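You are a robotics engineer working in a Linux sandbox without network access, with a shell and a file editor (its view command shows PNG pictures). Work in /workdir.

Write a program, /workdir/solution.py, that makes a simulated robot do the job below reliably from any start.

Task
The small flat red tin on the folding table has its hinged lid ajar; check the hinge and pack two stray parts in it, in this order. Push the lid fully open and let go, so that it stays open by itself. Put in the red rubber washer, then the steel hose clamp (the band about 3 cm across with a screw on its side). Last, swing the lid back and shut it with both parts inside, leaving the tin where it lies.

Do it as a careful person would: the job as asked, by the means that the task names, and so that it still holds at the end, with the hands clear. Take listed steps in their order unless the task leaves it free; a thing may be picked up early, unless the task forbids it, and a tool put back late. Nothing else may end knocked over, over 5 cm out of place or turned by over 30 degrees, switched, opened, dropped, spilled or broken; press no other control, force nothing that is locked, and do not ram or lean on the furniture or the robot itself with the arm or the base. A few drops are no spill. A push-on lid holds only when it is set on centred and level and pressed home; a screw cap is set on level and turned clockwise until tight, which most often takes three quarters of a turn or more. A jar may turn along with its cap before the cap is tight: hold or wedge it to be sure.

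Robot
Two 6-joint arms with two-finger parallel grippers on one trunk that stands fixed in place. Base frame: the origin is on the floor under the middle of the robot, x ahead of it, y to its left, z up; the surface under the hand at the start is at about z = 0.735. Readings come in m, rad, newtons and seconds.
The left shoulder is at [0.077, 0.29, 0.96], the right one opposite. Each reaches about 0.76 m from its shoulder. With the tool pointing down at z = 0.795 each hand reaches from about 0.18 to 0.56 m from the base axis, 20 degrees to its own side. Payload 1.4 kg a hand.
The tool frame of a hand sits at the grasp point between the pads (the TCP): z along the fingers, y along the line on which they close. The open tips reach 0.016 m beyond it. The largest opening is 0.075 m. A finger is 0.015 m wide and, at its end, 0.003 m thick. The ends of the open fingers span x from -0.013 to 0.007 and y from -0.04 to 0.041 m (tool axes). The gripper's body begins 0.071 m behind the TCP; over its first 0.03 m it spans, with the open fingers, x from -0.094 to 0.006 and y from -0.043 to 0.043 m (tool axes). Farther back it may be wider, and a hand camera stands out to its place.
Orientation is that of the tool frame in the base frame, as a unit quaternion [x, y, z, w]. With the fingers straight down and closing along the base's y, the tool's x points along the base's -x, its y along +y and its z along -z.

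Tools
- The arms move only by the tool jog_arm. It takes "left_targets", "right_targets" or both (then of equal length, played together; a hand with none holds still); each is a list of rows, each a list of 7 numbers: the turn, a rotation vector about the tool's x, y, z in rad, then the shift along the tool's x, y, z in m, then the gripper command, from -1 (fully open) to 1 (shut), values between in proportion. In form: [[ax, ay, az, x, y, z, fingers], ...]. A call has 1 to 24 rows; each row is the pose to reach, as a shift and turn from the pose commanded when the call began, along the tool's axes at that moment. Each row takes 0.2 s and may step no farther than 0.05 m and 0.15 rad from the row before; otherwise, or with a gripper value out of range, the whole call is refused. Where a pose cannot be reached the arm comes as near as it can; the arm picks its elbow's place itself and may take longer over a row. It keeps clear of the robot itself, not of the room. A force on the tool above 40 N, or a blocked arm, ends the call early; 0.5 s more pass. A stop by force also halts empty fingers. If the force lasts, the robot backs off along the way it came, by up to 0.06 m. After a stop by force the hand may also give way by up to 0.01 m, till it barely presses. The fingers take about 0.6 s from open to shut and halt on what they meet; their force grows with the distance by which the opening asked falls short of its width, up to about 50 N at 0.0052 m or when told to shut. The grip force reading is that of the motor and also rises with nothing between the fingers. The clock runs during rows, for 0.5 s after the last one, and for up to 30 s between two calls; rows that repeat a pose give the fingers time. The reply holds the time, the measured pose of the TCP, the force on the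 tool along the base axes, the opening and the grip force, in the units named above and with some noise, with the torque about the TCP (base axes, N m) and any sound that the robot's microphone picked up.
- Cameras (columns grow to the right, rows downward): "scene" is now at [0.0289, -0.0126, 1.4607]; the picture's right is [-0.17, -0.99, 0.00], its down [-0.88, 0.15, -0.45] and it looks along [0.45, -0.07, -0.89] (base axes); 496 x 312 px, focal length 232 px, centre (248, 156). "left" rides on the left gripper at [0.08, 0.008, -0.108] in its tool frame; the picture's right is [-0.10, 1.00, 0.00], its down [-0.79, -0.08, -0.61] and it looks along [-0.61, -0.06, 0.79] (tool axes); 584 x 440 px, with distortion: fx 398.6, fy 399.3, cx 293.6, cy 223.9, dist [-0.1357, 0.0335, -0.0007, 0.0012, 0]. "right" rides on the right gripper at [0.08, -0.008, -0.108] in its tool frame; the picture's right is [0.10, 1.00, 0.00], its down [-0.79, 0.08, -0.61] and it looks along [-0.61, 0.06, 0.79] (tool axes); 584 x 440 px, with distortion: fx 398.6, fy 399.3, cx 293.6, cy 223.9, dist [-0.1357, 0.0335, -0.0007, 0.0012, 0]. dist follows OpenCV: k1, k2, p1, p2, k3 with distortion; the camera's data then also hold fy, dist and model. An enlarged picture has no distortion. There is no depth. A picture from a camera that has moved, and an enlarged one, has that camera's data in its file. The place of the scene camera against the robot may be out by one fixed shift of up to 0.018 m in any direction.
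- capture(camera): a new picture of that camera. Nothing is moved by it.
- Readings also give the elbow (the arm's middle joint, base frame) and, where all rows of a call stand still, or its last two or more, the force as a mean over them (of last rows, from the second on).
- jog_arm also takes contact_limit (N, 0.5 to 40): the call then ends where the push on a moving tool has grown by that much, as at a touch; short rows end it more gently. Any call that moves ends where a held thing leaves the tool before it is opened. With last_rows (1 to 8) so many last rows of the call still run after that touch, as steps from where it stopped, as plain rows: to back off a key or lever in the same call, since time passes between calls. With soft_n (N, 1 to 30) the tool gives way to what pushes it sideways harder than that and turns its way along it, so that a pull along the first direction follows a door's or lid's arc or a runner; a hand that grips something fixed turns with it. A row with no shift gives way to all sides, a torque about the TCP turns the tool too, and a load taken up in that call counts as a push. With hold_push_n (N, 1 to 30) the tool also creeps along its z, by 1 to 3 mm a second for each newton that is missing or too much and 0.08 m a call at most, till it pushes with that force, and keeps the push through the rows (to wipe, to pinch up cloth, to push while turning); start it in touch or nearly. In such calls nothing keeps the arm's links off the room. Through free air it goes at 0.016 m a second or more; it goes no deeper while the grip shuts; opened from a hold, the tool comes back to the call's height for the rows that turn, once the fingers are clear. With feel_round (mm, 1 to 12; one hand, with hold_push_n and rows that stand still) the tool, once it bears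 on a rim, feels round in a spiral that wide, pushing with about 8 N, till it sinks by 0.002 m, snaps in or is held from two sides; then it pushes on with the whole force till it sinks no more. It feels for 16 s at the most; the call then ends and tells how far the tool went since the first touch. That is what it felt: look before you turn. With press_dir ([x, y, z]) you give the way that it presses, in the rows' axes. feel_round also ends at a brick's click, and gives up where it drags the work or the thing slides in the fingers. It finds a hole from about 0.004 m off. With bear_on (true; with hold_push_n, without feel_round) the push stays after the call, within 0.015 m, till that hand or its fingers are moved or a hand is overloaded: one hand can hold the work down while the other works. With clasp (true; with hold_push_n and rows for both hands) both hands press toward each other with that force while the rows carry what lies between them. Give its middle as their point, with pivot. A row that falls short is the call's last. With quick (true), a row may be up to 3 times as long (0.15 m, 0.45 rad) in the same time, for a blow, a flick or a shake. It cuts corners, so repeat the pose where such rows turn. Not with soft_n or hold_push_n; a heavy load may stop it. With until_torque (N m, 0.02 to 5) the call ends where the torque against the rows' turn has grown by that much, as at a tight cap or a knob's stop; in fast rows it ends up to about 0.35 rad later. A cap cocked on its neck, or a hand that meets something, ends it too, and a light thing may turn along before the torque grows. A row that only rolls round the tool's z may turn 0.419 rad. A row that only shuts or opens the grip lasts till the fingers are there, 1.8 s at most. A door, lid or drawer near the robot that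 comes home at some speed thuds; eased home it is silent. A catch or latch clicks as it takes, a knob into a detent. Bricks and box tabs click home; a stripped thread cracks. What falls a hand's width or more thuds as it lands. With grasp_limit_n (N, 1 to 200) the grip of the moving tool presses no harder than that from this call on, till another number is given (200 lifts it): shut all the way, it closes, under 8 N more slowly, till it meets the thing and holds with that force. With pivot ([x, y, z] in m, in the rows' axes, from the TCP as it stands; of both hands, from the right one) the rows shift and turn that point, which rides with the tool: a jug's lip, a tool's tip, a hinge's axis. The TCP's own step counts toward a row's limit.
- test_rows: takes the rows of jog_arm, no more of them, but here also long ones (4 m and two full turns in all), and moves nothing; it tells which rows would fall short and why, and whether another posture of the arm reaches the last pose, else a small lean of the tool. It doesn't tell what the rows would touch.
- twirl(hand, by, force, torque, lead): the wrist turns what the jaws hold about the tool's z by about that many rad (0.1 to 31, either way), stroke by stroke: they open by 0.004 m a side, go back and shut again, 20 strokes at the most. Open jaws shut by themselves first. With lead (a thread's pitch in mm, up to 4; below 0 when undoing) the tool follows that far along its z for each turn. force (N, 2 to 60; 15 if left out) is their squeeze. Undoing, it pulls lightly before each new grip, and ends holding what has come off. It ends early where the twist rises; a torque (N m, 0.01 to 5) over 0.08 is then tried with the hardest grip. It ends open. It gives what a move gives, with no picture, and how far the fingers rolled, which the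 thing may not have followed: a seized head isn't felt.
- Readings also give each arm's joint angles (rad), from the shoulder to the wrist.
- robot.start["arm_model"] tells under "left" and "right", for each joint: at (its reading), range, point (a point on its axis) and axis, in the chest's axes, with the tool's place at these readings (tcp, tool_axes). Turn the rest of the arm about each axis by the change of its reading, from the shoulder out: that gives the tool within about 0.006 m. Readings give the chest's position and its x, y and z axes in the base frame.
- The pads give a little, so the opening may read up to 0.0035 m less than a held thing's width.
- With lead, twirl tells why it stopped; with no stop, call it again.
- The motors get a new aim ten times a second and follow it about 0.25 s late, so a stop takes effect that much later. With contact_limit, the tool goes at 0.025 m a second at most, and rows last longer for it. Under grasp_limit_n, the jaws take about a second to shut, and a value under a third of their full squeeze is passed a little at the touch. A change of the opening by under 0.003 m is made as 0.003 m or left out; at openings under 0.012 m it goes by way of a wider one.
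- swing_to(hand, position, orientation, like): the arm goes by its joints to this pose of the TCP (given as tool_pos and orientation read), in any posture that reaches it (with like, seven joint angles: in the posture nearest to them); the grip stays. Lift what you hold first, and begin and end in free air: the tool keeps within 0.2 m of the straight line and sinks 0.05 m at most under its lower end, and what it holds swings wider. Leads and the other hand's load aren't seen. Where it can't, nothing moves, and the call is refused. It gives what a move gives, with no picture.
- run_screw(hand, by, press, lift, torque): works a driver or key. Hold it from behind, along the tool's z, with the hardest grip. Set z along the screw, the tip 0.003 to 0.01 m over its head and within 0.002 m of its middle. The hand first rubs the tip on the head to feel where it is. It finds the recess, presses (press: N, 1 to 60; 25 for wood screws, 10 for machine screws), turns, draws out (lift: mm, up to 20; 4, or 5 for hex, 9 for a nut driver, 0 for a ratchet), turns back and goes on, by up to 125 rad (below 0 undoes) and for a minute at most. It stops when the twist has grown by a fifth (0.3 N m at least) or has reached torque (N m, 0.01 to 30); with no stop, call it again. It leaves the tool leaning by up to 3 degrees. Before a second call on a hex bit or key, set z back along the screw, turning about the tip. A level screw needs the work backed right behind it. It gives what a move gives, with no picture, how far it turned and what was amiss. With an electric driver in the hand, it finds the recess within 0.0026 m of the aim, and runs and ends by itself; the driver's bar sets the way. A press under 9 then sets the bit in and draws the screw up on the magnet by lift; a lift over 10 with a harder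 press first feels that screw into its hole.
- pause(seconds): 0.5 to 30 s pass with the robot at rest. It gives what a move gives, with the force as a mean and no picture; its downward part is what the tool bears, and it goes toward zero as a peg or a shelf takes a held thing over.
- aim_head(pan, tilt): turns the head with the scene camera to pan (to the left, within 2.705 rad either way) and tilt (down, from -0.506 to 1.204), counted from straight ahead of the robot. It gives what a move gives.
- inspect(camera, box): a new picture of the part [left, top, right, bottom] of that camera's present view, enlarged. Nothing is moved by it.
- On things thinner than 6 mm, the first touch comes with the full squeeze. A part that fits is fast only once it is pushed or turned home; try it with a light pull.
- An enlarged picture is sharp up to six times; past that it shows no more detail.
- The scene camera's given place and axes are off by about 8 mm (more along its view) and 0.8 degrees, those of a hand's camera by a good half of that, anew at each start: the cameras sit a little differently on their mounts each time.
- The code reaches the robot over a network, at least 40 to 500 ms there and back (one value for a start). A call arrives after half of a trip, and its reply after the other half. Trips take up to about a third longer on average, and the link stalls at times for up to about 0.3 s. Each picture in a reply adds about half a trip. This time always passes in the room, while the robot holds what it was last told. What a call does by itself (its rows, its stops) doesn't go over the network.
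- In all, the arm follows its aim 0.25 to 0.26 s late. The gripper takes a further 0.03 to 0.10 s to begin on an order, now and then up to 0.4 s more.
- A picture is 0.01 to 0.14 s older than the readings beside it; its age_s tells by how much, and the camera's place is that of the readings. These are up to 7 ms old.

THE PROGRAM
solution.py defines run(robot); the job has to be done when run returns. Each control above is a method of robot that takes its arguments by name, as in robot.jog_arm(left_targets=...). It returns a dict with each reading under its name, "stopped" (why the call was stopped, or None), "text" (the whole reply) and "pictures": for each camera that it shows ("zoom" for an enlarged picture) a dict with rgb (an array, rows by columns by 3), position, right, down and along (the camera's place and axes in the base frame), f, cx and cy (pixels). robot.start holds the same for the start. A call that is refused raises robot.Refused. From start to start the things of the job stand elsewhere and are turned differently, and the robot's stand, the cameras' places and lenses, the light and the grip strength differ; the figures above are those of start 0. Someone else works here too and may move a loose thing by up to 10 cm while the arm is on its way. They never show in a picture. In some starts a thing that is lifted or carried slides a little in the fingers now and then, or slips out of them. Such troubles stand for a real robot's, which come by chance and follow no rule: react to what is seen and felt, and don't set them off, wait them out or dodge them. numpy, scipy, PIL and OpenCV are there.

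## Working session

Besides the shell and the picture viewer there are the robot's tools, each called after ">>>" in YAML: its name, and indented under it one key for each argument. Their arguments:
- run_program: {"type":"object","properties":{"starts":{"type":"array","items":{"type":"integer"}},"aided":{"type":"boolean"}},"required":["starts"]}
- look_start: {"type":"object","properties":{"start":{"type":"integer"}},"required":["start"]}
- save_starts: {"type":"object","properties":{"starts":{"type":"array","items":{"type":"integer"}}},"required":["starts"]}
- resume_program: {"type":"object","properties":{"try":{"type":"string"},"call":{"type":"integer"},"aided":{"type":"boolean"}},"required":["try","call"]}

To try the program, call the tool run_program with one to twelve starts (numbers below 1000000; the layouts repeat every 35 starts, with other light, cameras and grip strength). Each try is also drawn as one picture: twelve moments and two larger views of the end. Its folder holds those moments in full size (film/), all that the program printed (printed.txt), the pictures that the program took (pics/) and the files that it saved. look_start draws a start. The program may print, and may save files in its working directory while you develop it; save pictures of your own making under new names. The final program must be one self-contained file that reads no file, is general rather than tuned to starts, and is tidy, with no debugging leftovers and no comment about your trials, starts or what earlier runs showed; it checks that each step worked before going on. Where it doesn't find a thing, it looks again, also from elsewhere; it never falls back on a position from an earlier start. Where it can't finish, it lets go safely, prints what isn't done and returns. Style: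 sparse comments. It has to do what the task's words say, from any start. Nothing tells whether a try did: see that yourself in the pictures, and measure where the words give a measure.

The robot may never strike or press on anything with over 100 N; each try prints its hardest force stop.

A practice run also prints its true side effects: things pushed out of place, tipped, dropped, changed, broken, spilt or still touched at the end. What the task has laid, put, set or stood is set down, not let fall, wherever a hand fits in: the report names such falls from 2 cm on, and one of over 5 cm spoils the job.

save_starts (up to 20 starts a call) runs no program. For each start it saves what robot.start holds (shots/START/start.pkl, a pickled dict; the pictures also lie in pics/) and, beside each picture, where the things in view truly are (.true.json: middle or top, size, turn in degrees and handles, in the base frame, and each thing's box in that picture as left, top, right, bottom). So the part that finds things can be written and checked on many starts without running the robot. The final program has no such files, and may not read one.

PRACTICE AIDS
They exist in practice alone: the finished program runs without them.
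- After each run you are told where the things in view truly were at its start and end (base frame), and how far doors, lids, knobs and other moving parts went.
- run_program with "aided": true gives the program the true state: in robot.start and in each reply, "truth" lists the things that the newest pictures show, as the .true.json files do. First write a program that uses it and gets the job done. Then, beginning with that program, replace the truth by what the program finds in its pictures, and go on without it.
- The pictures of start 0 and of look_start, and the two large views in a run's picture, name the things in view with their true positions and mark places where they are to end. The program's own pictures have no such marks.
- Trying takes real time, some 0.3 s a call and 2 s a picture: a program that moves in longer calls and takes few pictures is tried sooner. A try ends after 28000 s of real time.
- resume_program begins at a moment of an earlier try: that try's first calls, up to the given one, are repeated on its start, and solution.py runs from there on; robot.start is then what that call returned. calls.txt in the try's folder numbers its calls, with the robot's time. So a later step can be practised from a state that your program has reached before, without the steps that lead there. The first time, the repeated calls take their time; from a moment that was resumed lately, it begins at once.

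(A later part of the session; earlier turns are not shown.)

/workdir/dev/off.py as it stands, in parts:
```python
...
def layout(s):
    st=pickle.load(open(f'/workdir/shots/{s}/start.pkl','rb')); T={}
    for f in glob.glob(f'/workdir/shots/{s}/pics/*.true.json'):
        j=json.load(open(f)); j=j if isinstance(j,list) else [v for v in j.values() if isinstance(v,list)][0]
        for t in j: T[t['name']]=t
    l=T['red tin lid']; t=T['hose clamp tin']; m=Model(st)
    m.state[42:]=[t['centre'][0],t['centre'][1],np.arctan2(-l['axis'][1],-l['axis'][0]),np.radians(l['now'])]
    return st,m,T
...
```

```bash
cd /workdir && cat dev/src/05_plan.py
```

```text
# ---------------------------------------------------------------- planning

def shortfall(value, least, wanted):
    """A cost that is 0 from the wanted value up, 1 at the least, and steep under it."""
    lack = np.maximum(wanted - value, 0) / (wanted - least)
    return lack**2 + 30 * np.maximum(lack - 1, 0)


def awkwardness(name, q):
    """The cost of a run of postures for coming near a joint's end or the robot's own deck, and for a strong lean."""
    p, R, chain = links(SIDES[name], q)
    deck = norm(np.maximum(arm_balls(p, R, chain)[..., ::2] - DECK_EDGE, 0)) - BALL_RADII
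    return (shortfall(joint_room(q).min(0), 0.03, 0.2) + shortfall(deck.min((0, -1)), 0.035, 0.05)
            + shortfall(-R[..., 2, 2].max(0), 0.53, 0.77))


def lid_contact(shape, angle, opening, radius, x):
    """Where (in the tin's frame) a hand of this turned shape touches the lid, and how slanted that contact is."""
    axes, sign = lid_axes(angle), 1 if opening else -1
    along, out, up = np.moveaxis(shape @ axes.T, -1, 0)

    def offset(radius, x):
        over = (out + radius < LID_LENGTH) & (out + radius > 0) & (np.abs(along + x) < TIN_HALF[0])
        face = np.where(out + radius > LID_LENGTH - 0.004, LID_INSIDE, 0.002) if opening else LID_OUTSIDE
        return sign * np.where(over, sign * (face - up), 0.1).min(-1, keepdims=True)

    slant = np.hypot((offset(radius - 0.002, x) - offset(radius + 0.008, x)) / 0.01,
                     (offset(radius, x - 0.005) - offset(radius, x + 0.005)) / 0.01)
    return HINGE + x * axes[0] + radius * axes[1] + offset(radius, x) * axes[2], slant[..., 0]


class LidPlan:
    """Searches for a way to push the lid to an angle with one hand while, if need be, the other holds the tin down.

    A push is a row of lean, turn, place along the hinge, and the share of the lid's turn that the hand follows.
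    A hold is a row of lean, turn, and the fingertips' place on the tin.
    """
    POINTS, RADII = hand_shape(0.0)
    EDGES = np.vstack([np.linspace([a, s * 0.0028, 0], end, count) for a, b in [(0.0065, 0.0065), (-0.0042, -0.0306)]
                       for s in (-1, 1) for end, count in [([b, s * 0.0085, -0.03], 32), ([0.0011, s * 0.0028, 0], 6),
                                                           ([a, 0, 0], 3)]])
    PUSHES = np.array([[-0.9, -0.9, -7, -0.045, 0.0], [0.9, 0.9, 7, 0.045, 0.6]])
    HOLDS = np.array([[-0.9, -0.9, -7, -0.062, -0.038], [0.9, 0.9, 7, 0.062, 0.0]])

    def __init__(self, model, ground, last, contents=()):
        self.model, self.ground, self.contents = model, ground, contents
        self.first, self.last, self.opening = model.tin.lid, last, last > model.tin.lid
        self.random = np.random.default_rng(0)

    def shape(self, R):
        return placed(self.POINTS - TIP * UP, np.zeros(3), self.model.tin.axes.T @ R)

    def headroom(self, points):
        """How far a hand stays from the table and from what stands round the tin."""
        free = np.minimum(self.ground.clearance(self.model.tin.world(points)), points[..., 2] - 0.015) - self.RADII
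        return np.where(beyond_wall(points) + self.RADII > 0.008, free, 1.0).min(-1)

    def touching(self, push, angle, gap=0.0):
        """The tool's pose when the fingers touch the lid at this angle, or are a gap short of it; and the slant."""
        tin = self.model.tin
        R = turn(tin.axes[:, 0] * push[..., 4:] * ((self.first + self.last) / 2 - angle)) @ leaning(push)
        radii = ([45, 72, 105], [0.057, 0.062, 0.059]) if self.opening else ([40, 100], [0.052, 0.059])
        tip, slant = lid_contact(self.shape(R)[..., self.RADII == 0, :], angle, self.opening,
                                 np.interp(angle / DEG, *radii), push[..., 3:4])
        return tin.world(tip + lid_axes(angle)[2] * (-gap if self.opening else gap)) - TIP * R[..., 2], R, slant

    def resting(self, hold):
        """The tool's pose when the fingers are lowered onto the tin, and how slanted that contact is."""
        tin, R, spot = self.model.tin, leaning(hold), hold[..., [3, 4, 4]] * [1, 1, 0]
        edges = placed(self.EDGES, spot, tin.axes.T @ R)

        def height(x, y):
            on_rim = np.abs(beyond_wall(edges + [x, y, 0]) + 0.0006) < 0.0008
            return (np.where(on_rim, TIN_HEIGHT, TIN_FLOOR) - edges[..., 2]).max(-1)

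        z = height(0, 0)
        slant = np.max([np.abs(height(*step) - z) / 0.003 for step in [(0.003, 0), (-0.003, 0), (0, 0.003), (0, -0.003)]], 0)
        return tin.world(spot + z[..., None] * UP) - TIP * R[..., 2], R, slant

    def rate_holds(self, name, holds):
        tin = self.model.tin
        p, R, slant = self.resting(holds)
        p = np.array([p, p + 0.01 * UP - 0.035 * R[..., 2], p + 0.01 * UP - BACK_OFF * R[..., 2]])
        points, q = tin.local(placed(self.POINTS, p[:2], R)), self.model.joints(name, p, R)
        last = self.last if self.opening else self.last - 6 * DEG
        lid = (lid_distance(points, self.first, last) - self.RADII).min((0, 2))
        cost = (1.7 * shortfall(-slant, -0.75, 0) + (points[0, :, 0, 2] > 0.011) + shortfall(lid, 0.004, 0.012)
                + shortfall(self.headroom(points[0]), 0.0, 0.012) + awkwardness(name, q))
        for part in self.contents:
            cost += shortfall(norm(points[0] - part.in_tin).min(-1) - part.reach, 0.003, 0.01)
        return cost, q[0]

    def rate_pushes(self, name, pushes):
        angles = np.r_[self.first, np.linspace(self.first, self.last, 4)]
        poses = [self.touching(pushes, angle, gap) for angle, gap in zip(angles, [LEAD_IN, 0, 0, 0, 0])]
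        p, R, slants = map(np.array, zip(*poses))
        points, bulky = self.model.tin.local(placed(self.POINTS, p, R)), self.RADII > 0
        backed = self.model.joints(name, p[[0, -1]] - BACK_OFF * R[[0, -1], ..., 2], R[[0, -1]])
        q = np.vstack([self.model.joints(name, p, R), backed])
        bulk = np.min([(lid_distance(at[:, bulky], angle, angle) - self.RADII[bulky]).min(-1)
                       for at, angle in zip(points, angles)], 0)
        cost = (slants.max(0) ** 2 + shortfall(bulk, 0.005, 0.015) + awkwardness(name, q)
                + shortfall(self.headroom(points).min(0), 0.0, 0.015) + 0.3 * (pushes[:, 3] / 0.044) ** 2 + pushes[:, 4] ** 2
                + shortfall((wall_distance(points) - self.RADII).min((0, 2)), 0.002, 0.003))
        lifted = backed + 0.25 * np.array([0, -1, 0, 1, 0, 0])
        return cost, np.swapaxes(np.vstack([q[[0, 2, 3, 4]], lifted]), 0, 1)

    def some(self, name, bounds, rate):
        """The better ones of many random rows that the arm can take up."""
        rows = self.random.uniform(*bounds, (12000, 5))
        rows = rows[joint_room(self.model.joints(name, self.model.tin.origin + 0.04 * UP, leaning(rows))) > -0.15][:2500]
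        return rows[np.argsort(rate(name, rows)[0])[:250]] if len(rows) else bounds

    def varied(self, rows, bounds, scale):
        steps = self.random.normal(0, scale, (12, *rows.shape)) * np.minimum(bounds[1] - bounds[0], 3)
        return np.clip(np.vstack([rows, *(rows + steps * self.random.uniform(0, 1, steps.shape))]), *bounds)

    def alone(self, name):
        pushes = self.some(name, self.PUSHES, self.rate_pushes)
        for scale in (0.1, 0.05, 0.02):
            pushes = self.varied(pushes[:12], self.PUSHES, scale)
            cost = self.rate_pushes(name, pushes)[0]
            pushes = pushes[cost.argsort()]
        return cost.min(), name, pushes[0], None, None

    def together(self, pusher, holder):
        pushes, holds = self.some(pusher, self.PUSHES, self.rate_pushes), self.some(holder, self.HOLDS, self.rate_holds)
        for scale in (0.15, 0.12, 0.1, 0.08, 0.06, 0.04, 0.03, 0.02):
            push_cost, moving = self.rate_pushes(pusher, pushes)
            hold_cost, still = self.rate_holds(holder, holds)
            moving = arm_balls(*links(SIDES[pusher], moving)).reshape(-1, 3)
            gaps = [((cdist(balls, moving) - BALL_RADII[:, None]).min(0).reshape(len(pushes), -1, len(BALL_RADII))
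                     - BALL_RADII).min((1, 2)) for balls in arm_balls(*links(SIDES[holder], still))]
            cost = (hold_cost[:, None] + push_cost + 2 * shortfall(np.array(gaps), 0.016, 0.045)
                    + ((holds[:, 3:4] - pushes[:, 3]) / 0.06) ** 2)
            best = cost.min(1).argsort()[:10]
            holds = self.varied(holds[best], self.HOLDS, scale)
            pushes = self.varied(pushes[cost.argmin(1)[best]], self.PUSHES, scale)
        return cost.min(), pusher, pushes[0], holder, holds[0]

    def best(self):
        if self.opening or self.last > 0:
            return min(self.together("left", "right"), self.together("right", "left"), key=lambda plan: plan[0])
        return min(map(self.alone, SIDES), key=lambda plan: plan[0])


class CarryPlan:
    """Chooses a hand, its axes and a low way to take a part to one of some spots. The jaws close level."""
    LEANS, YAWS = np.meshgrid(np.arange(-40, 41, 10) * DEG, np.arange(0, 360, 10) * DEG, indexing="ij")
    AXES = turn(YAWS[..., None] * UP) @ turn(LEANS[..., None] * [0, 1, 0]) @ DOWN
    PAD = np.array([[x, 0, TIP - depth] for depth in np.arange(0, 0.016, 0.001)
                    for x in np.arange(0.0065, -0.0047 - 0.88 * depth, -0.001)])

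    def __init__(self, model, ground, part, others):
        self.model, self.ground, self.part, self.others = model, ground, part, others
        self.points, self.radii = hand_shape(part.jaws)

    def grasping(self, spot, R):
        """The tool's place with the fingertips down on the surface and the pads' middles on a part at this spot."""
        pad = placed(self.PAD, np.zeros(3), R)
        lowest = pad[..., 2].min(-1, keepdims=True)
        touching = pad[..., 2:] < lowest[..., None] + self.part.height
        return spot - np.concatenate([(pad[..., :2] * touching).sum(-2) / touching.sum(-2), lowest], -1)

    def clearance(self, points, radii):
        tin = self.model.tin
        local = tin.local(points)
        free = [self.ground.clearance(points), wall_distance(local), lid_distance(local, tin.lid, tin.lid),
                np.where(radii > 0, local[..., 2] - 0.02, 1), *(other.distance(points) for other in self.others)]
        return (np.min(free, 0) - radii).min(-1)

    def rate(self, name, spot):
        R = self.AXES
        p = self.grasping(spot, R)
        p = np.array([p, p - 0.025 * R[..., 2], p - BACK_OFF * R[..., 2], p + 0.03 * UP])
        q = self.model.joints(name, p, R)
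        cost = awkwardness(name, q) + 0.5 * (self.LEANS / 0.7) ** 2
        near = cost < 10
        cost[near] += shortfall(self.clearance(placed(self.points, p[:, near], R[near]), self.radii).min(0), 0.002, 0.012)
        return cost, q[0, ..., 5]

    def rate_pick(self, name):
        tin, part = self.model.tin, self.part
        cost, roll = self.rate(name, part.place)
        eye = self.grasping(part.place, self.AXES) + self.AXES @ (self.model.mounts[name][0] - LOOK_FROM * UP)
        sight = lid_distance(tin.local(np.linspace(part.place, eye, 20)), tin.lid, tin.lid).min(0)
        askew = np.sin(self.YAWS - part.facing) ** 2 * (part.reach > part.radius)
        return cost + 2 * np.clip(1 - sight / 0.015, 0, 1) + 2 * askew, roll

    def best(self, spots, names=SIDES):
        """The cost, the hand, and its poses at the part and at the chosen spot."""
        options = []
        for name in names:
            pick, roll = self.rate_pick(name)
            for spot, extra in spots:
                put, last_roll = self.rate(name, spot)
                put += sum(shortfall(other.distance(spot) - self.part.reach, 0.002, 0.012) for other in self.others)
                cost = extra + pick[:, :, None] + put[:, None] + 0.3 * (roll[:, :, None] - last_roll[:, None]) ** 2
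                lean, first, last = np.unravel_index(cost.argmin(), cost.shape)
                poses = [(self.grasping(at, R), R) for at, R in zip([self.part.place, spot], self.AXES[lean, [first, last]])]
                options.append((cost.min(), name, *poses, spot))
        return min(options, key=lambda option: option[0])

    def way(self, name, start, end):
        """Postures from one pose to the other: straight, or round an end of the tin, and as low as is safe."""
        tin, (first, R), (last, last_R) = self.model.tin, start, end
        a, b = tin.local(first), tin.local(last)
        options = []
        for x, lift in product([None, -0.115, 0.115, -0.14, 0.14], [0.03, 0.045, 0.065, 0.1]):
            detour = [] if x is None else [[x, a[1], a[2]], [x, b[1], b[2]]]
            corners = np.vstack([first, tin.world(np.array([a, *detour, b])) + lift * UP, last + 0.012 * UP])
            legs = [np.linspace(p, q, int(norm(q - p) / 0.012) + 2)[1:] for p, q in zip(corners, corners[1:])]
            angle = turn_of(last_R @ R.T)
            level = np.vstack(legs[1:-1])
            count = max(len(level), int(norm(angle) / 0.08))
            level = level[np.linspace(0, len(level) - 1, count).round().astype(int)]
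            share = np.r_[np.zeros(len(legs[0])), np.linspace(0, 1, count), np.ones(len(legs[-1]))]
            p, axes = np.vstack([legs[0], level, legs[-1]]), turn(share[:, None] * angle) @ R
            q = self.model.joints(name, p, axes)
            free = self.clearance(placed(self.points, p, axes), self.radii)[len(legs[0]):-len(legs[-1])]
            options.append((shortfall(free.min(), 0.004, 0.011) + shortfall(joint_room(q).min(), 0.01, 0.05)
                            + 15 * lift + 0.01 * count, q))
        return min(options, key=lambda option: option[0])
```

```bash
cd /workdir && cat dev/src/06_job.py; echo ------; cat dev/hook.py; echo ------; cat dev/x_aided.py; echo -----; cat dev/build.py dev/off.py dev/data.py dev/d1.py dev/g2.py; ls runs shots | head -100
```

```text
# ---------------------------------------------------------------- the job

class Job:
    def __init__(self, robot):
        self.robot, self.model = robot, Model(robot.start)
        self.arms = {name: Arm(robot, self.model, name) for name in SIDES}
        self.left, self.right = self.arms.values()
        self.head = self.ground = None
        self.parts = [Part("washer", red=True, bore=0.0028, radius=0.0105, reach=0.0105, height=0.006, jaws=0.039),
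                      Part("hose clamp", red=False, bore=0.011, radius=0.012, reach=0.019, height=0.009, jaws=0.047)]

    def picture(self, camera, box=None):
        if box is None:
            view = View.of(camera, self.robot.capture(camera=camera)["pictures"][camera])
        else:
            view = View.of(camera, self.robot.inspect(camera=camera, box=box)["pictures"]["zoom"])
        seen, hidden = self.model.corrected(view), np.zeros(view.rgb.shape[:2], np.uint8)
        for arm in self.arms.values():
            faces = np.vstack([finger_points(arm.opening), finger_points(arm.opening, outside=False)])
            fingers = seen.project(placed(faces, *arm.pose))
            for finger in (fingers[0::2], fingers[1::2]) if seen.depth(arm.pose[0]) > 0.05 else ():
                cv2.fillConvexPoly(hidden, cv2.convexHull(np.int32(finger)), 1)
            for ball, radius in zip(self.model.balls(arm.name, arm.q)[5:], BALL_RADII[5:]):
                if arm.name != camera and seen.depth(ball) > radius:
                    size = seen.lens[0, 0] * radius / seen.depth(ball)
                    cv2.circle(hidden, tuple(map(int, seen.project(ball))), int(size), 1, -1)
        view.hidden = cv2.dilate(hidden, np.ones((15, 15), np.uint8)) > 0
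        return view

    def close_up(self, spot, width):
        """An enlarged picture from the head, about that wide on the table."""
        seen = self.model.corrected(self.head)
        size = np.array(seen.rgb.shape[1::-1])
        half = size * min(seen.lens[0, 0] * width / seen.depth(spot) / size[0], 1) / 2
        middle = np.clip(seen.project(spot), half, size - half)
        return self.picture("scene", [int(v) for v in np.r_[middle - half, middle + half]])

    def park(self):
        for arm in sorted(self.arms.values(), key=lambda arm: -arm.pose[0][2]):
            arm.travel(PARKED)

    def find_tin(self):
        self.park()
        lids = np.array([0, 25, 45, 65, 90, 110, 130]) * DEG
        for pan, tilt in [(0.1, 1.05), (-0.35, 1.05), (0.55, 1.05)]:
            self.robot.aim_head(pan=pan, tilt=tilt)
            self.head = self.picture("scene")
            spot = 0.42 * np.array([np.cos(pan - 0.1), np.sin(pan - 0.1), 0]) + TABLE * UP
            if self.model.search_tin(self.close_up(spot, 0.7), lids):
                return
        raise Failed("the tin was not found")

    def viewpoint(self, arm, spot, distance, roll, lean, sway=0.0):
        """The reachable posture nearest to these angles from which the hand camera sees the spot beyond the fingers."""
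        out = (spot - shoulder(arm.side)) * [1, 1, 0]
        angles = np.array(list(product(np.arange(-100, 101, 10), np.arange(-20, 51, 10), [sway / 2, sway])))
        R = (turn(UP * np.arctan2(out[1], out[0])) @ Rotation.from_euler("XYZ", angles[:, ::-1] * [1, -1, 1], True).as_matrix() @ DOWN)
        p = spot - R @ (self.model.mounts[arm.name][0] + distance * np.array([-0.37, 0, 0.93]))
        q = arm.joints(p, R)
        lowest = (self.model.balls(arm.name, q)[..., 2] - BALL_RADII).min(-1) - TABLE
        cost = norm((angles - [roll, lean, sway]) * [1, 2, 1]) + 1e4 * (np.maximum(0.05 - joint_room(q), 0) + np.maximum(0.115 - lowest, 0))
        return q[cost.argmin()]

    def calibrate(self, arm):
        views, fits = [], 0
        for distance, *angles in [(0.34, 0, 10, 0), (0.29, 60, 10, 0), (0.29, -60, 10, 0), (0.29, 0, 0, 25),
                                  (0.29, 0, 30, -25), (0.3, 30, 20, 15), (0.3, -30, 20, -15)]:
            arm.travel(self.viewpoint(arm, self.model.tin.origin + 0.02 * UP, distance, *angles), 0.115)
            views.append(self.picture(arm.name))
            fits += self.model.track_tin(views[-1])
            if fits >= 5:
                break
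        self.model.learn_mount(views)
        arm.travel(PARKED)
        if fits < 3:
            raise Failed(f"the {arm.name} hand camera did not see the tin well")

    def check_tin(self):
        self.park()
        self.model.doubt_tin(0.005, 3 * DEG, 60 * DEG)
        if not self.model.track_tin(self.close_up(self.model.tin.origin + 0.02 * UP, 0.3)):
            self.find_tin()

    def approach(self, arm, pose):
        """Bring a hand in line with a pose at the tin, and make sure that the tin is still where it was."""
        p, R = pose
        arm.set_opening(0)
        arm.travel(arm.joints(p - BACK_OFF * R[:, 2], R))
        before = self.model.tin.corners()
        self.model.doubt_tin(0.003, 1 * DEG, 2 * DEG)
        self.model.track_tin(self.picture(arm.name))
        if norm(self.model.tin.corners() - before).max() > 0.012:
            raise Failed("the tin has moved")

    def hold_tin(self, arm, plan, hold):
        p, R, _ = plan.resting(hold)
        self.approach(arm, (p + 0.01 * UP, R))
        p, R, _ = plan.resting(hold)
        arm.glide(p + 0.01 * UP, R)
        arm.settle(p + 0.01 * UP, R)
        arm.press(p, R, 3.5)
        if norm(arm.pose[0] - p) > 0.007:
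            raise Failed("the hand did not come to rest on the tin")

    def push_lid(self, arm, plan, push):
        self.approach(arm, plan.touching(push, plan.first, LEAD_IN)[:2])
        p, R, _ = plan.touching(push, plan.first, LEAD_IN)
        arm.glide(p, R)
        arm.settle(p, R)
        end = plan.last + 3 * DEG * plan.opening
        steps = [(plan.first, 0.008), (plan.first, 0.004)]
        steps += [(angle, 0) for angle in np.linspace(plan.first, end, int(abs(end - plan.first) / (3.5 * DEG)) + 2)]
        p, R, _ = map(np.array, zip(*[plan.touching(push, *step) for step in steps]))
        arm.follow(arm.joints(p, R), pressing=True)
        if plan.last == 0:
            arm.press(p[-1], R[-1], 4.0)
        arm.glide(*plan.touching(push, end, 0.016)[:2], 0.006)
        arm.back_off()
        arm.travel(PARKED)

    def swing_lid(self, last):
        plan = LidPlan(self.model, self.ground, last, [part for part in self.parts if part.in_tin is not None])
        cost, pusher, push, holder, hold = plan.best()
        if cost > 20:
            raise Failed("there is no room for the hands at the lid")
        if holder:
            self.hold_tin(self.arms[holder], plan, hold)
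        self.push_lid(self.arms[pusher], plan, push)
        if holder:
            p, R, _ = plan.resting(hold)
            self.arms[holder].glide(p + 0.01 * UP, R, 0.005)
            self.arms[holder].back_off()

    def carry(self, part, spots):
        """Take a part to the best of these spots and set it down there."""
        plan = CarryPlan(self.model, self.ground, part, [other for other in self.parts if other is not part])
        cost, name, start, end, spot = plan.best(spots)
        if cost > 20:
            raise Failed(f"no hand can reach the {part.name}")
        arm, (p, R) = self.arms[name], start
        arm.set_opening(part.jaws)
        arm.travel(arm.joints(p - BACK_OFF * R[:, 2], R))
        arm.glide(p - LOOK_FROM * R[:, 2], R)
        self.look_closely(arm, part)
        p = plan.grasping(part.place, R)
        arm.glide(p - 0.014 * R[:, 2], R, 0.01)
        arm.settle(p - 0.014 * R[:, 2], R)
        self.look_closely(arm, part, False)
        arm.press(p, R, 1.6)
        too_high = np.clip(arm.pose[0][2] - p[2], -0.002, 0.004)
        arm.set_opening(0, grasp_limit_n=18)
        self.check_grip(arm, part)
        cost, way = plan.way(name, (p, R), end)
        arm.follow(way)
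        self.check_grip(arm, part)
        p, R = end
        arm.settle(p + 0.012 * UP, R, 0.003)
        arm.glide(p + (too_high + 0.002) * UP, R, 0.004)
        self.check_grip(arm, part)
        arm.set_opening(arm.opening + 0.014)
        part.place = spot
        arm.back_off()
        self.look_closely(arm, part, False)

    def check_grip(self, arm, part):
        if not 2 * part.radius - 0.006 < arm.opening < 2 * part.reach + 0.003:
            raise Failed(f"the {part.name} is not in the fingers")

    def pack(self, part):
        tin = self.model.tin
        spots = [(tin.world(np.array([x, y, TIN_FLOOR])), 10 * abs(abs(x) - 0.024))
                 for x, y in product([-0.034, -0.024, -0.01, 0.01, 0.024, 0.034], [-0.008, 0.002])]
        self.carry(part, spots)
        part.in_tin = tin.local(part.place)

    def under_lid(self, place):
        x, y, _ = np.moveaxis(self.model.tin.local(place), -1, 0)
        return (np.abs(x) < TIN_HALF[0] + 0.03) & (y > TIN_HALF[1]) & (y < TIN_HALF[1] + 0.072)

    def move_aside(self, part):
        """Take a part from where the open lid would hang over it to a bare spot nearby."""
        tin = self.model.tin
        spots = tin.world(np.array(list(product(np.arange(-0.15, 0.16, 0.015), np.arange(-0.12, 0.19, 0.015), [0]))))
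        free = np.min([self.ground.clearance(spots), beyond_wall(tin.local(spots)) - 0.015,
                       *(other.distance(spots) for other in self.parts if other is not part)], 0)
        cost = shortfall(free, 0.02, 0.045) + 10 * norm(spots - part.place) + 100 * self.under_lid(spots)
        self.carry(part, [(spots[i], cost[i]) for i in cost.argsort()[:8]])
------
import pickle, time, traceback
class Rec:
    def __init__(s, robot):
        s._r=robot; s.start=robot.start; s.Refused=robot.Refused; s.log=[('start',{},dict(robot.start))]; s.T={}; s.last=robot.start; s._t(robot.start)
    def _t(s,o):
        for t in o.get('truth') or []: s.T[t['name']]=t
    def __getattr__(s,n):
        def f(**k):
            o=getattr(s._r,n)(**k); s.log.append((n,k,{a:b for a,b in o.items() if a!='pictures'})); s._t(o)
            for line in (o.get('text') or '').split('\n'):
                if 'short by' in line or 'sound' in line or 'heard' in line: LOG('  !! call',len(s.log)-1,line[:200])
            if o.get('stopped'): LOG('  !! stopped',len(s.log)-1,o['stopped'])
            if 'red tin lid' in s.T and 'hose clamp tin' in s.T:
                c=s.tin(); c=np.array([c.x,c.y,0.05*np.unwrap([0,c.yaw-getattr(s,'y0',c.yaw)])[1]]); s.y0=getattr(s,'y0',s.tin().yaw)
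                if np.abs(c-getattr(s,'c0',c)).max()>0.0016: LOG('  >> tin moved',np.round((c-s.c0)*[1e3,1e3,1146],1),'call',len(s.log)-1,[f.name for f in traceback.extract_stack()[-6:-1]])
                s.c0=c
            if 'time_s' in o and 'left_tool_pos' in o: s.last=o
            return o
        return f
    def note(s,n,**k): s.log.append((n,k,{}))
    def tin(s):
        l=s.T['red tin lid']; t=s.T['hose clamp tin']
        return Tin(t['centre'][0],t['centre'][1],np.arctan2(-l['axis'][1],-l['axis'][0]),np.radians(l['now']))
    def save(s): pickle.dump(s.log,open('rec.pkl','wb'))
def ts(t): return '(%.4f %.4f yaw %.1f lid %.1f)'%(t.x,t.y,(np.degrees(t.yaw)+180)%360-180,np.degrees(t.lid))
def vd(v): return dict(v.__dict__)
_acc=Model.accept
def _accept(self,view,red,guesses):
    ms=[]; f=self.fit
    def g(*a):
        r=f(*a); ms.append(round(float(r[0]),2)); return r
    self.fit=g; ok=_acc(self,view,red,guesses); del self.fit
    LOG('   fit',view.camera,ms,ts(self.tin)); return ok
Model.accept=_accept
def LOG(*a):
    with open('log.txt','a') as f: print(*a,file=f)
class Prior:
    def __init__(s,tin): s.tin=tin; s.edge=tin.corners()[:60,1].min()-0.006
    def clearance(s,P):
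        d=P[...,1]-s.edge; z=P[...,2]-TABLE-0.046
        return np.hypot(np.maximum(d,0),np.maximum(z,0))+np.minimum(np.maximum(d,z),0)
def desc(tin,name,row):
    if row is None: return '-'
    R=tin.axes.T@leaning(row); b=-R[:,2]
    return '%s %s lean%2.0f@%4.0f x@%4.0f'%(name[0],np.round(row[3:]*1e3).astype(int),np.degrees(np.arccos(b[2])),np.degrees(np.arctan2(b[1],b[0])),np.degrees(np.arctan2(R[1,0],R[0,0])))
TN={'washer':'new washer','hose clamp':'hose clamp'}
def wrap(cls,name,after):
    f=getattr(cls,name)
    def g(self,*a,**k):
        o=f(self,*a,**k); after(self,o,*a,**k); return o
    setattr(cls,name,g)
wrap(LidPlan,'best',lambda s,o: LOG('lidplan %.0f->%.0f c%.1f P %s H %s'%(s.first/DEG,s.last/DEG,o[0],desc(s.model.tin,o[1],o[2]),desc(s.model.tin,o[3],o[4]))))
wrap(CarryPlan,'best',lambda s,o,*a: LOG('carry',s.part.name,'c%.1f'%o[0],o[1],'z',np.round(o[2][1][:,2],2),'y',np.round(o[2][1][:,1],2),np.round(o[3][1][:,1],2),'to',np.round(s.model.tin.local(o[4])*1e3)))
wrap(CarryPlan,'way',lambda s,o,*a: LOG('  way c%.1f n%d'%(o[0],len(o[1]))))
def state(r):
    if 'red tin lid' not in r.T: return ''
    t=r.tin(); o=ts(t)
    for n in TN.values():
        if n in r.T: o+=' %s %s t%d'%(n[0],np.round(t.local(np.array(r.T[n]['centre']))*1e3).astype(int),r.T[n]['tilt'])
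    return o
wrap(Arm,'press',lambda s,o,p,R,f: LOG('  press',s.name,f,np.round((s.pose[0]-p)*1e3,1),state(s.robot)))
wrap(Arm,'set_opening',lambda s,o,*a,**k: LOG('  grip',s.name,a,o[s.name+'_grip_width'],o[s.name+'_gripper_force']))
------
OUT=[]
def true_part(J,part):
    r=J.robot; t=r.T[TN[part.name]]; c=np.array(t['centre']); c[2]=TABLE
    return J.model.tin.world(r.tin().local(c)), np.radians(t['yaw'])
def keep(J,kind,v): OUT.append((kind,vd(J.model.corrected(v)),dict(J.robot.T),J.model.state.copy()))
def look_closely(J,arm,part,use=True):
    seen=J.model.corrected(J.picture(arm.name)); size=np.array(seen.rgb.shape[1::-1])
    half=size*min(seen.lens[0,0]*0.11/seen.depth(part.place)/size[0],1)/2; mid=np.clip(seen.project(part.place),half,size-half)
    keep(J,part.name+(' look' if use else ' near'),J.picture(arm.name,[int(v) for v in np.r_[mid-half,mid+half]]))
    if use: part.place,part.facing=true_part(J,part)
Job.look_closely=look_closely
def run(robot):
    r=Rec(robot); J=Job(r)
    try:
        J.find_tin(); J.model.track_tin(J.close_up(J.model.tin.origin+0.02*UP,0.3))
        for a in J.arms.values(): J.calibrate(a)
        def tiles(kind):
            for x,y in product((0.33,0.52),(-0.1,0.17)): keep(J,kind,J.close_up(np.array([x,y,TABLE]),0.37))
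        tiles('tile'); J.check_tin(); J.ground=Prior(J.model.tin); LOG('start',state(r))
        for part in J.parts: part.place,part.facing=true_part(J,part)
        for part in J.parts:
            if J.under_lid(part.place): J.move_aside(part); J.check_tin(); LOG('aside',state(r))
        J.swing_lid(FULLY_OPEN); J.check_tin(); LOG('opened',state(r)); tiles('open tile')
        for part in J.parts:
            J.pack(part); J.check_tin(); LOG('packed',state(r)); keep(J,'in tin',J.close_up(J.model.tin.origin,0.2))
        J.swing_lid(55*DEG); J.check_tin(); LOG('half',state(r))
        J.swing_lid(0); J.check_tin(); LOG('shut',state(r)); print('done',state(r),ts(J.model.tin),r.last['time_s'])
    except Exception: traceback.print_exc()
    pickle.dump(OUT,open('views.pkl','wb'))
-----
import glob,sys
src='\n\n'.join(open(f).read() for f in sorted(glob.glob('/workdir/dev/src/*.py')))
open('/workdir/dev/sol.py','w').write(src)
if len(sys.argv)>1:
    extra=''.join('\n\n'+open('/workdir/dev/'+a).read() for a in sys.argv[1:] if a!='final')
    open('/workdir/solution.py','w').write(src+extra)
import sys,pickle,json,glob,time; sys.path.insert(0,'/workdir/dev')
from sol import *
np.set_printoptions(suppress=True,linewidth=200,precision=3)
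def layout(s):
    st=pickle.load(open(f'/workdir/shots/{s}/start.pkl','rb')); T={}
    for f in glob.glob(f'/workdir/shots/{s}/pics/*.true.json'):
        j=json.load(open(f)); j=j if isinstance(j,list) else [v for v in j.values() if isinstance(v,list)][0]
        for t in j: T[t['name']]=t
    l=T['red tin lid']; t=T['hose clamp tin']; m=Model(st)
    m.state[42:]=[t['centre'][0],t['centre'][1],np.arctan2(-l['axis'][1],-l['axis'][0]),np.radians(l['now'])]
    return st,m,T
def desc(tin,name,row):
    if row is None: return '-'
    R=tin.axes.T@leaning(row); b=-R[:,2]
    return '%s %s lean%2.0f@%4.0f x@%4.0f'%(name[0],np.round(row[3:]*1e3).astype(int),np.degrees(np.arccos(b[2])),np.degrees(np.arctan2(b[1],b[0])),np.degrees(np.arctan2(R[1,0],R[0,0])))
class Prior:
    def __init__(s,tin): s.tin=tin; s.edge=tin.corners()[:60,1].min()-0.006
    def clearance(s,P):
        d=P[...,1]-s.edge; z=P[...,2]-TABLE-0.046
        return np.hypot(np.maximum(d,0),np.maximum(z,0))+np.minimum(np.maximum(d,z),0)
def parts_of(T):
    ps=new_parts()
    for p,n in zip(ps,['new washer','hose clamp']):
        if n not in T: return None
        p.place=np.r_[T[n]['centre'][:2],TABLE]; p.facing=np.radians(T[n]['yaw'])
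    return ps
def new_parts(): return [Part("washer", True, 0.0028, 0.0105, 0.0105, 0.006, 0.039), Part("hose clamp", False, 0.011, 0.012, 0.019, 0.009, 0.047)]
from off import *
TN={'washer':'new washer','hose clamp':'hose clamp'}
def ttin(T):
    l=T['red tin lid']; t=T['hose clamp tin']
    return Tin(t['centre'][0],t['centre'][1],np.arctan2(-l['axis'][1],-l['axis'][0]),np.radians(l['now']))
def load(run):
    out=pickle.load(open(f'/workdir/runs/{run}/views.pkl','rb')); res=[]
    if not out: return res
    est,tru=Tin(*out[0][3][42:]),ttin(out[0][2]); last={}
    for k,v,T,st in out[:4]: last.update(T)
    for k,v,T,st in out:
        P={}
        for n,tn in TN.items():
            t=T.get(tn) or last.get(tn)
            if t is None: continue
            c=np.array(t['centre']); c[2]-=0.003 if n=='washer' else 0.0045
            P[n]=(est.world(tru.local(c)),np.radians(t['yaw']),t['tilt'])
        res.append((k,View(**v),P,Tin(*st[42:]),T))
    return res
def overhead(view,middle,half,cell=0.0005):
    g=np.arange(-half,half+1e-9,cell); pts=middle+np.stack([*np.meshgrid(g,g,indexing='ij'),np.zeros((len(g),)*2)],-1)
    return cv2.remap(view.rgb,view.project(pts).astype(np.float32),None,cv2.INTER_LINEAR)
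def ground_of(D):
    g=Ground(); ps=new_parts()
    for p in ps: p.place=D[3][2][p.name][0]*[1,1,0]+TABLE*UP; p.facing=D[3][2][p.name][1]
    for k,v,P,tin,T in D[:4]: g.add(v,[tin.corners()]+[p.corners() for p in ps])
    g.classify(); return g,ps
from data import *
rows=[]
for run in sys.argv[1:]:
    for i,(k,v,P,tin,T) in enumerate(load(run)):
        mid=v.on_plane(np.array(v.rgb.shape[1::-1])/2,TABLE); half=0.19 if 'tile' in k else 0.06
        for part in new_parts():
            if part.name not in P: continue
            p,yaw,tilt=P[part.name]; px=v.project(p[None]+[[0.012,0.012,0],[-0.012,-0.012,0],[0.012,-0.012,0],[-0.012,0.012,0]])
            vis=v.shows(px).all() and lid_distance(tin.local(np.linspace(p,v.position,400)),tin.lid,tin.lid).min()>0.006
            m=mid.copy(); m[2]=p[2] if 'tile' not in k else TABLE
            t=time.time(); F=sightings(v,part,m,half); t=time.time()-t
            good=[f for f in F if norm(f[1][:2]-p[:2])<0.008]; bad=[f for f in F if norm(f[1][:2]-p[:2])>0.02]
            rows.append((run,i,k,part.name,vis,good[0][0] if good else 0,(good[0][1]-p)[:2]*1e3 if good else None,np.degrees((good[0][2]-yaw+np.pi)%(2*np.pi)-np.pi) if good else 0,bad[0][0] if bad else 0,bad[0][1] if bad else None,t))
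pickle.dump(rows,open('d1.pkl','wb'))
for n in TN:
    for kind in ('tile','in tin','look','near'):
        R=[r for r in rows if r[3]==n and r[2].endswith(kind)]; V=[r for r in R if r[4]]
        print(n,kind,'true',np.round(sorted(r[5] for r in V)[:9],2),len(V),'false',np.round(sorted(r[8] for r in R)[-4:],2),'err',np.round(sorted(norm(r[6]) for r in V if r[6] is not None)[-3:],1),'facing',np.round(sorted(abs(r[7]) for r in V)[-4:]) if n!='washer' else '')
print('t',max(r[-1] for r in rows))
from data import *
from grid import grid
ims=[];lab=[]
for run in sys.argv[1:]:
    D=load(run); g,ps=ground_of(D)
    im=cv2.resize(np.uint8(np.clip(np.nan_to_num(g.colours)*1.2,0,255)),None,fx=1.5,fy=1.5)
    for f,c in [(-g.inside_bare,(0,120,255)),(g.levels[0][1],(0,255,0)),(g.levels[1][1],(255,0,255))]:
        cs,_=cv2.findContours(np.uint8(cv2.resize(f,None,fx=1.5,fy=1.5)<0),cv2.RETR_LIST,cv2.CHAIN_APPROX_NONE); cv2.drawContours(im,cs,-1,c,1)
    tin=D[0][3]; cv2.polylines(im,[np.int32((tin.corners()[40:60]-g.GRID[0,0])[:,1::-1]/g.CELL*1.5)],True,(255,255,0))
    ims.append(im[150:490,130:570][::-1,::-1]); lab.append(run[9:]+' gap %.0f'%(1e3*g.at(g.levels[1][1],tin.corners()[40:60]).min()))
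grid(ims,4,labels=lab)
runs:
002_start1
004_start1
005_start1
006_start1
006_start20
007_start3
008_start1
009_start1
010_start4
011_start2
012_start3
013_start4
013_start5
014_start2
014_start4
014_start7
015_start4
016_start4
017_start0
017_start13
017_start17
017_start20
017_start7
018_start13

shots:
0
1
10
11
12
13
14
15
16
17
18
19
2
20
21
22
23
24
25
26
27
28
29
3
30
31
32
33
34
4
5
6
7
8
9
```

```bash
cd /workdir && ls -la runs/018_start13 && cat runs/018_start13/printed.txt | tail -20; tail -40 runs/018_start13/log.txt; tail -5 runs/018_start13/calls.txt; ls dev
```

```text
total 1608
drwxr-xr-x  3 agent agent    4096 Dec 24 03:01 .
drwxr-xr-x 26 agent agent    4096 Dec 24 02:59 ..
-rw-r--r--  1 agent agent     868 Jan  1  1970 calls.txt
drwxr-xr-x  2 agent agent    4096 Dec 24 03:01 film
-rw-r--r--  1 agent agent 1569980 Jan  1  1970 film.png
-rw-r--r--  1 agent agent     600 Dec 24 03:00 printed.txt
-rw-r--r--  1 agent agent   51664 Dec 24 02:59 solution.py
2, 0.724, -0.833]
left_elbow: [0.29, 0.1619, 1.049]
right_tool_pos: [0.1218, -0.2094, 0.971]
right_orientation: [0.311, 0.881, 0.283, 0.215]
right_force: [-1.8, -0.3, 0.6]
right_torque: [0.0, 0.04, -0.08]
right_grip_width: 0.0
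right_gripper_force: 45.4
right_joint angles: [0.291, -1.422, 0.0, 2.539, 1.318, 1.379, 1.04]
right_elbow: [-0.1709, -0.3689, 0.9991]
right hand out of reach, approached as far as the arm can: row 1 (row 1: the arm would meet the robot's body; short by 0.011 m and 0.0 rad)
right joints allow a turn about the tool's z of: 
[0.541, 1.227, 0.0, 0.859, 0.942, 0.724, -0.833]
45 90.7 s jog_arm
46 91.8 s jog_arm
47 92.8 s jog_arm
48 93.9 s jog_arm
49 94.9 s jog_arm
a1.py
a10.py
a11.py
a12.py
a13.py
a14.py
a15.py
a2.py
a3.py
a4.py
a5.py
a6.py
a7.py
a8.py
a9.py
base.py
build.py
c1.py
c2.py
c3.py
coll.pkl
d1.pkl
d1.py
data.py
g1.py
g2.py
grid.py
hook.py
kin.py
lib0.py
m0.png
m1.png
m2.png
mont.py
mont2.py
o1.txt
o2.txt
obs.pkl
off.py
sol.py
src
src_v1
t1.py
t2.py
t3.py
t4.py
t5.py
t6.py
t7.py
t8.py
t9.py
tab.py
tinfit.py
v.png
v1.py
v2.py
v3.py
x_aided.py
x_lid.py
x_q.py
x_shape.py
x_survey.pytail: cannot open 'runs/018_start13/log.txt' for reading: No such file or directory
```

```bash
cd /workdir && cat dev/grid.py dev/g1.py; cat runs/017_start7/log.txt; python - <<'E'
import sys; sys.path.insert(0,'dev')
from off import *
for s in (0,2):
    st,m,T=layout(s)
    for k,t in T.items(): print(s,k,{a:b for a,b in t.items() if a not in('name','box')})
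E
```

```text
import sys,numpy as np,cv2
from PIL import Image
def grid(ims,cols=3,out='/workdir/dev/v.png',labels=None):
    h=max(i.shape[0] for i in ims); w=max(i.shape[1] for i in ims)
    rows=(len(ims)+cols-1)//cols
    G=np.zeros((rows*h,cols*w,3),np.uint8)
    for k,i in enumerate(ims):
        i=np.ascontiguousarray(i[...,:3]).copy()
        if labels: cv2.putText(i,str(labels[k]),(5,18),0,0.55,(0,255,255),2)
        G[k//cols*h:k//cols*h+i.shape[0],k%cols*w:k%cols*w+i.shape[1]]=i
    Image.fromarray(G).save(out)
if __name__=='__main__':
    f=sys.argv[1:]
    grid([np.array(Image.open(x).convert('RGB')) for x in f],3,labels=[x.split('/')[-1] for x in f])
from data import *
from grid import grid
import sol
ims=[];lab=[]
for run in sys.argv[1:]:
    D=load(run); G=level_grid(np.array([0.43,0.03,TABLE]),0.33,0.0015)[50:-50]
    M=np.zeros(G.shape,np.float32); 
    for k,v,P,tin,T in D[:4]:
        im,sh=sol.overhead(v,G); M[sh]=im[sh]
    ims.append(np.uint8(np.clip(M,0,255))[::-1,::-1]); lab.append(run[9:])
grid(ims,4,labels=lab)
   fit scene [0.0, 0.0, 0.0, 0.97, 0.61, 0.8] (0.3657 -0.0265 yaw -118.7 lid 44.4)
   fit scene [0.98] (0.3621 -0.0239 yaw -118.8 lid 44.3)
   fit left [0.94] (0.3636 -0.0306 yaw -118.9 lid 44.3)
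   fit left [0.96] (0.3652 -0.0276 yaw -118.8 lid 44.1)
   fit left [0.93] (0.3622 -0.0255 yaw -119.0 lid 44.3)
   fit left [0.94] (0.3624 -0.0270 yaw -118.7 lid 44.2)
   fit left [0.81] (0.3632 -0.0268 yaw -118.7 lid 44.4)
   fit right [0.98] (0.3545 -0.0248 yaw -118.7 lid 44.4)
   fit right [1.0] (0.3528 -0.0238 yaw -118.7 lid 44.4)
   fit right [0.97] (0.3520 -0.0249 yaw -118.8 lid 44.4)
   fit right [0.99] (0.3515 -0.0253 yaw -118.8 lid 44.4)
   fit right [0.95] (0.3498 -0.0244 yaw -119.1 lid 44.5)
   fit scene [0.98, 0.98] (0.3500 -0.0232 yaw -119.1 lid 44.5)
start (0.3490 -0.0260 yaw -119.4 lid 44.7) n [-150   41    3] t0 h [-193   22    4] t0
lidplan 44->130 c2.1 P r [  0 219] lean36@  -7 x@  36 H l [-51 -32] lean39@-153 x@ -64
  grip left (0,) 0.0 44.2
   fit left [0.81] (0.3499 -0.0235 yaw -118.8 lid 44.8)
  press left 3.5 [ 2.6 -0.5  0.7] (0.3490 -0.0260 yaw -119.4 lid 44.7) n [-150   41    3] t0 h [-193   22    4] t0
  grip right (0,) 0.0 44.3
   fit right [0.0] (0.3499 -0.0235 yaw -118.8 lid 44.8)
   fit scene [0.98, 0.98] (0.3509 -0.0242 yaw -116.6 lid 130.8)
opened (0.3510 -0.0260 yaw -116.8 lid 130.0) n [-147   45    3] t0 h [-191   29    4] t0
carry washer c0.2 left z [ 0.09 -0.15 -0.98] y [0.87 0.5  0.  ] [0.64 0.77 0.  ] to [-24.  -8.   4.]
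  grip left (0.039,) 0.039 0.1
  press left 1.6 [-1.2  1.4  2.7] (0.3510 -0.0260 yaw -116.8 lid 130.0) n [-147   45    3] t0 h [-191   29    4] t0
  grip left (0,) 0.0187 14.0
  way c0.6 n17
  press left 0.6 [-0.1  1.7  1.5] (0.3510 -0.0260 yaw -116.8 lid 130.0) n [-24  -8   7] t1 h [-191   29    4] t0
  grip left (0.0322,) 0.0323 0.0
   fit scene [0.98, 0.98] (0.3536 -0.0213 yaw -117.2 lid 130.8)
packed (0.3540 -0.0220 yaw -117.3 lid 130.0) n [-23  -7   7] t0 h [-186   27    4] t0
carry hose clamp c0.4 left z [ 0.15 -0.09 -0.98] y [0.5  0.87 0.  ] [0.5  0.87 0.  ] to [24.  2.  4.]
  grip left (0.047,) 0.0474 0.1
  press left 1.6 [0.1 0.1 3.3] (0.3540 -0.0220 yaw -117.3 lid 130.0) n [-23  -7   7] t0 h [-186   27    4] t0
  grip left (0,) 0.0232 17.4
  way c0.6 n23
  press left 0.6 [-0.8  1.3  1.4] (0.3540 -0.0220 yaw -117.3 lid 130.0) n [-23  -7   7] t0 h [24  2  8] t0
  grip left (0.037,) 0.0371 0.1
   fit scene [0.97, 0.97] (0.3539 -0.0211 yaw -117.1 lid 130.9)
packed (0.3540 -0.0220 yaw -117.3 lid 130.0) n [-23  -7   7] t0 h [24  2  8] t0
lidplan 131->55 c0.5 P r [11 54] lean39@  51 x@ -51 H l [  0 -17] lean46@-137 x@ 156
  grip left (0,) 0.0 22.0
   fit left [0.71, 0.71] (0.3546 -0.0188 yaw -117.0 lid 129.5)
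  press left 3.5 [1.2 2.7 0. ] (0.3540 -0.0220 yaw -117.3 lid 130.0) n [-23  -7   7] t0 h [24  2  8] t0
  grip right (0,) 0.0 44.1
   fit right [0.99, 0.98] (0.3534 -0.0189 yaw -116.8 lid 128.9)
   fit scene [0.96, 0.96] (0.3540 -0.0198 yaw -116.9 lid 50.4)
half (0.3540 -0.0220 yaw -117.3 lid 50.6) n [-23  -7   7] t0 h [24  2  8] t0
lidplan 50->0 c0.0 P r [0 0] lean16@  26 x@ -36 H -
  grip right (0,) 0.0 44.0
   fit right [1.0, 1.0] (0.3534 -0.0193 yaw -116.7 lid 50.0)
  press right 4.0 [-0.9 -2.1 -0.7] (0.3540 -0.0220 yaw -117.3 lid -0.0) n [-23  -8   7] t0 h [24  1  8] t0
   fit scene [0.98, 0.98] (0.3533 -0.0198 yaw -116.9 lid 0.8)
shut (0.3540 -0.0220 yaw -117.3 lid -0.0) n [-23  -8   7] t0 h [24  1  8] t0
0 red tin lid {'centre': [0.51, -0.001, 0.781], 'handles': [[0.508, -0.029, 0.806]], 'moves': 'turns', 'axis': [-1.0, 0.07, 0.0], 'pivot': [0.512, 0.024, 0.754], 'now': 44.7, 'shut_open': [0.0, 130.0]}
0 new washer {'centre': [0.517, 0.119, 0.738], 'size': [0.021, 0.021, 0.006], 'yaw': -90.0, 'tilt': 0, 'foot_top_z': [0.735, 0.741]}
0 hose clamp tin {'centre': [0.509, -0.013, 0.744], 'size': [0.12, 0.072, 0.018], 'yaw': -4.0, 'tilt': 0, 'foot_top_z': [0.735, 0.753]}
0 hose clamp {'centre': [0.456, 0.061, 0.739], 'size': [0.03, 0.024, 0.009], 'yaw': 143.0, 'tilt': 0, 'foot_top_z': [0.735, 0.744]}
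0 rubber stopper {'centre': [0.463, -0.149, 0.746], 'size': [0.029, 0.029, 0.016], 'yaw': 0.0, 'tilt': 0, 'foot_top_z': [0.738, 0.754]}
0 rubber eraser block {'centre': [0.465, -0.116, 0.747], 'size': [0.031, 0.03, 0.018], 'yaw': -10.0, 'tilt': 0, 'foot_top_z': [0.738, 0.756]}
0 square key {'centre': [0.486, -0.134, 0.742], 'size': [0.047, 0.011, 0.009], 'yaw': -101.0, 'tilt': 0, 'foot_top_z': [0.738, 0.747]}
0 steel coupler {'centre': [0.502, -0.152, 0.744], 'size': [0.022, 0.022, 0.013], 'yaw': 0.0, 'tilt': 0, 'foot_top_z': [0.738, 0.751]}
0 dark nut {'centre': [0.498, -0.133, 0.741], 'size': [0.014, 0.012, 0.006], 'yaw': 0.0, 'tilt': 0, 'foot_top_z': [0.738, 0.744]}
0 green cap {'centre': [0.474, -0.269, 0.744], 'size': [0.032, 0.032, 0.012], 'yaw': 0.0, 'tilt': 0, 'foot_top_z': [0.738, 0.75]}
0 brass slug {'centre': [0.514, -0.135, 0.741], 'size': [0.013, 0.013, 0.007], 'yaw': 0.0, 'tilt': 0, 'foot_top_z': [0.738, 0.745]}
0 rubber washer {'centre': [0.53, -0.15, 0.74], 'size': [0.016, 0.015, 0.005], 'yaw': 0.0, 'tilt': 0, 'foot_top_z': [0.738, 0.743]}
0 carpenter pencil {'centre': [0.529, -0.125, 0.741], 'size': [0.065, 0.012, 0.006], 'yaw': -18.0, 'tilt': 0, 'foot_top_z': [0.738, 0.744]}
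0 pocket screwdriver {'centre': [0.533, -0.257, 0.744], 'size': [0.08, 0.011, 0.013], 'yaw': -4.0, 'tilt': 30, 'foot_top_z': [0.735, 0.752]}
0 flux brush {'centre': [0.527, -0.095, 0.741], 'size': [0.086, 0.007, 0.007], 'yaw': 3.0, 'tilt': 0, 'foot_top_z': [0.738, 0.745]}
0 large socket {'centre': [0.549, -0.151, 0.748], 'size': [0.017, 0.017, 0.02], 'yaw': 0.0, 'tilt': 0, 'foot_top_z': [0.738, 0.758]}
2 red tin lid {'centre': [0.426, -0.123, 0.781], 'handles': [[0.423, -0.15, 0.806]], 'moves': 'turns', 'axis': [-1.0, 0.09, 0.0], 'pivot': [0.428, -0.098, 0.754], 'now': 45.0, 'shut_open': [0.0, 130.0]}
2 new washer {'centre': [0.371, -0.042, 0.738], 'size': [0.021, 0.021, 0.006], 'yaw': -16.0, 'tilt': 0, 'foot_top_z': [0.735, 0.741]}
2 hose clamp tin {'centre': [0.425, -0.134, 0.744], 'size': [0.12, 0.072, 0.018], 'yaw': -5.0, 'tilt': 0, 'foot_top_z': [0.735, 0.753]}
2 hose clamp {'centre': [0.481, 0.033, 0.739], 'size': [0.03, 0.024, 0.009], 'yaw': 89.0, 'tilt': 0, 'foot_top_z': [0.735, 0.744]}
2 rubber eraser block {'centre': [0.415, -0.216, 0.747], 'size': [0.031, 0.03, 0.018], 'yaw': -10.0, 'tilt': 0, 'foot_top_z': [0.738, 0.756]}
2 rubber stopper {'centre': [0.413, -0.249, 0.746], 'size': [0.029, 0.029, 0.016], 'yaw': 0.0, 'tilt': 0, 'foot_top_z': [0.738, 0.754]}
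2 square key {'centre': [0.436, -0.234, 0.742], 'size': [0.047, 0.011, 0.009], 'yaw': -101.0, 'tilt': 0, 'foot_top_z': [0.738, 0.747]}
2 dark nut {'centre': [0.448, -0.233, 0.741], 'size': [0.014, 0.012, 0.006], 'yaw': 0.0, 'tilt': 0, 'foot_top_z': [0.738, 0.744]}
2 steel coupler {'centre': [0.452, -0.252, 0.744], 'size': [0.022, 0.022, 0.013], 'yaw': 0.0, 'tilt': 0, 'foot_top_z': [0.738, 0.751]}
2 brass slug {'centre': [0.464, -0.235, 0.741], 'size': [0.013, 0.013, 0.007], 'yaw': 0.0, 'tilt': 0, 'foot_top_z': [0.738, 0.745]}
2 carpenter pencil {'centre': [0.479, -0.225, 0.741], 'size': [0.065, 0.012, 0.006], 'yaw': -18.0, 'tilt': 0, 'foot_top_z': [0.738, 0.744]}
2 flux brush {'centre': [0.477, -0.195, 0.741], 'size': [0.086, 0.007, 0.007], 'yaw': 3.0, 'tilt': 0, 'foot_top_z': [0.738, 0.745]}
2 rubber washer {'centre': [0.48, -0.25, 0.74], 'size': [0.016, 0.015, 0.005], 'yaw': 0.0, 'tilt': 0, 'foot_top_z': [0.738, 0.743]}
2 large socket {'centre': [0.499, -0.251, 0.748], 'size': [0.017, 0.017, 0.02], 'yaw': 0.0, 'tilt': 0, 'foot_top_z': [0.738, 0.758]}
2 green cap {'centre': [0.424, -0.369, 0.744], 'size': [0.032, 0.032, 0.012], 'yaw': 0.0, 'tilt': 0, 'foot_top_z': [0.738, 0.75]}
2 pocket screwdriver {'centre': [0.483, -0.357, 0.744], 'size': [0.08, 0.011, 0.013], 'yaw': -4.0, 'tilt': 30, 'foot_top_z': [0.735, 0.752]}
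```

```bash
cd /workdir/dev && export OMP_NUM_THREADS=1 && python build.py && python g2.py 014_start2 014_start4 017_start7 017_start0 017_start13 017_start17 017_start20 && echo ok
```

```text
ok
```

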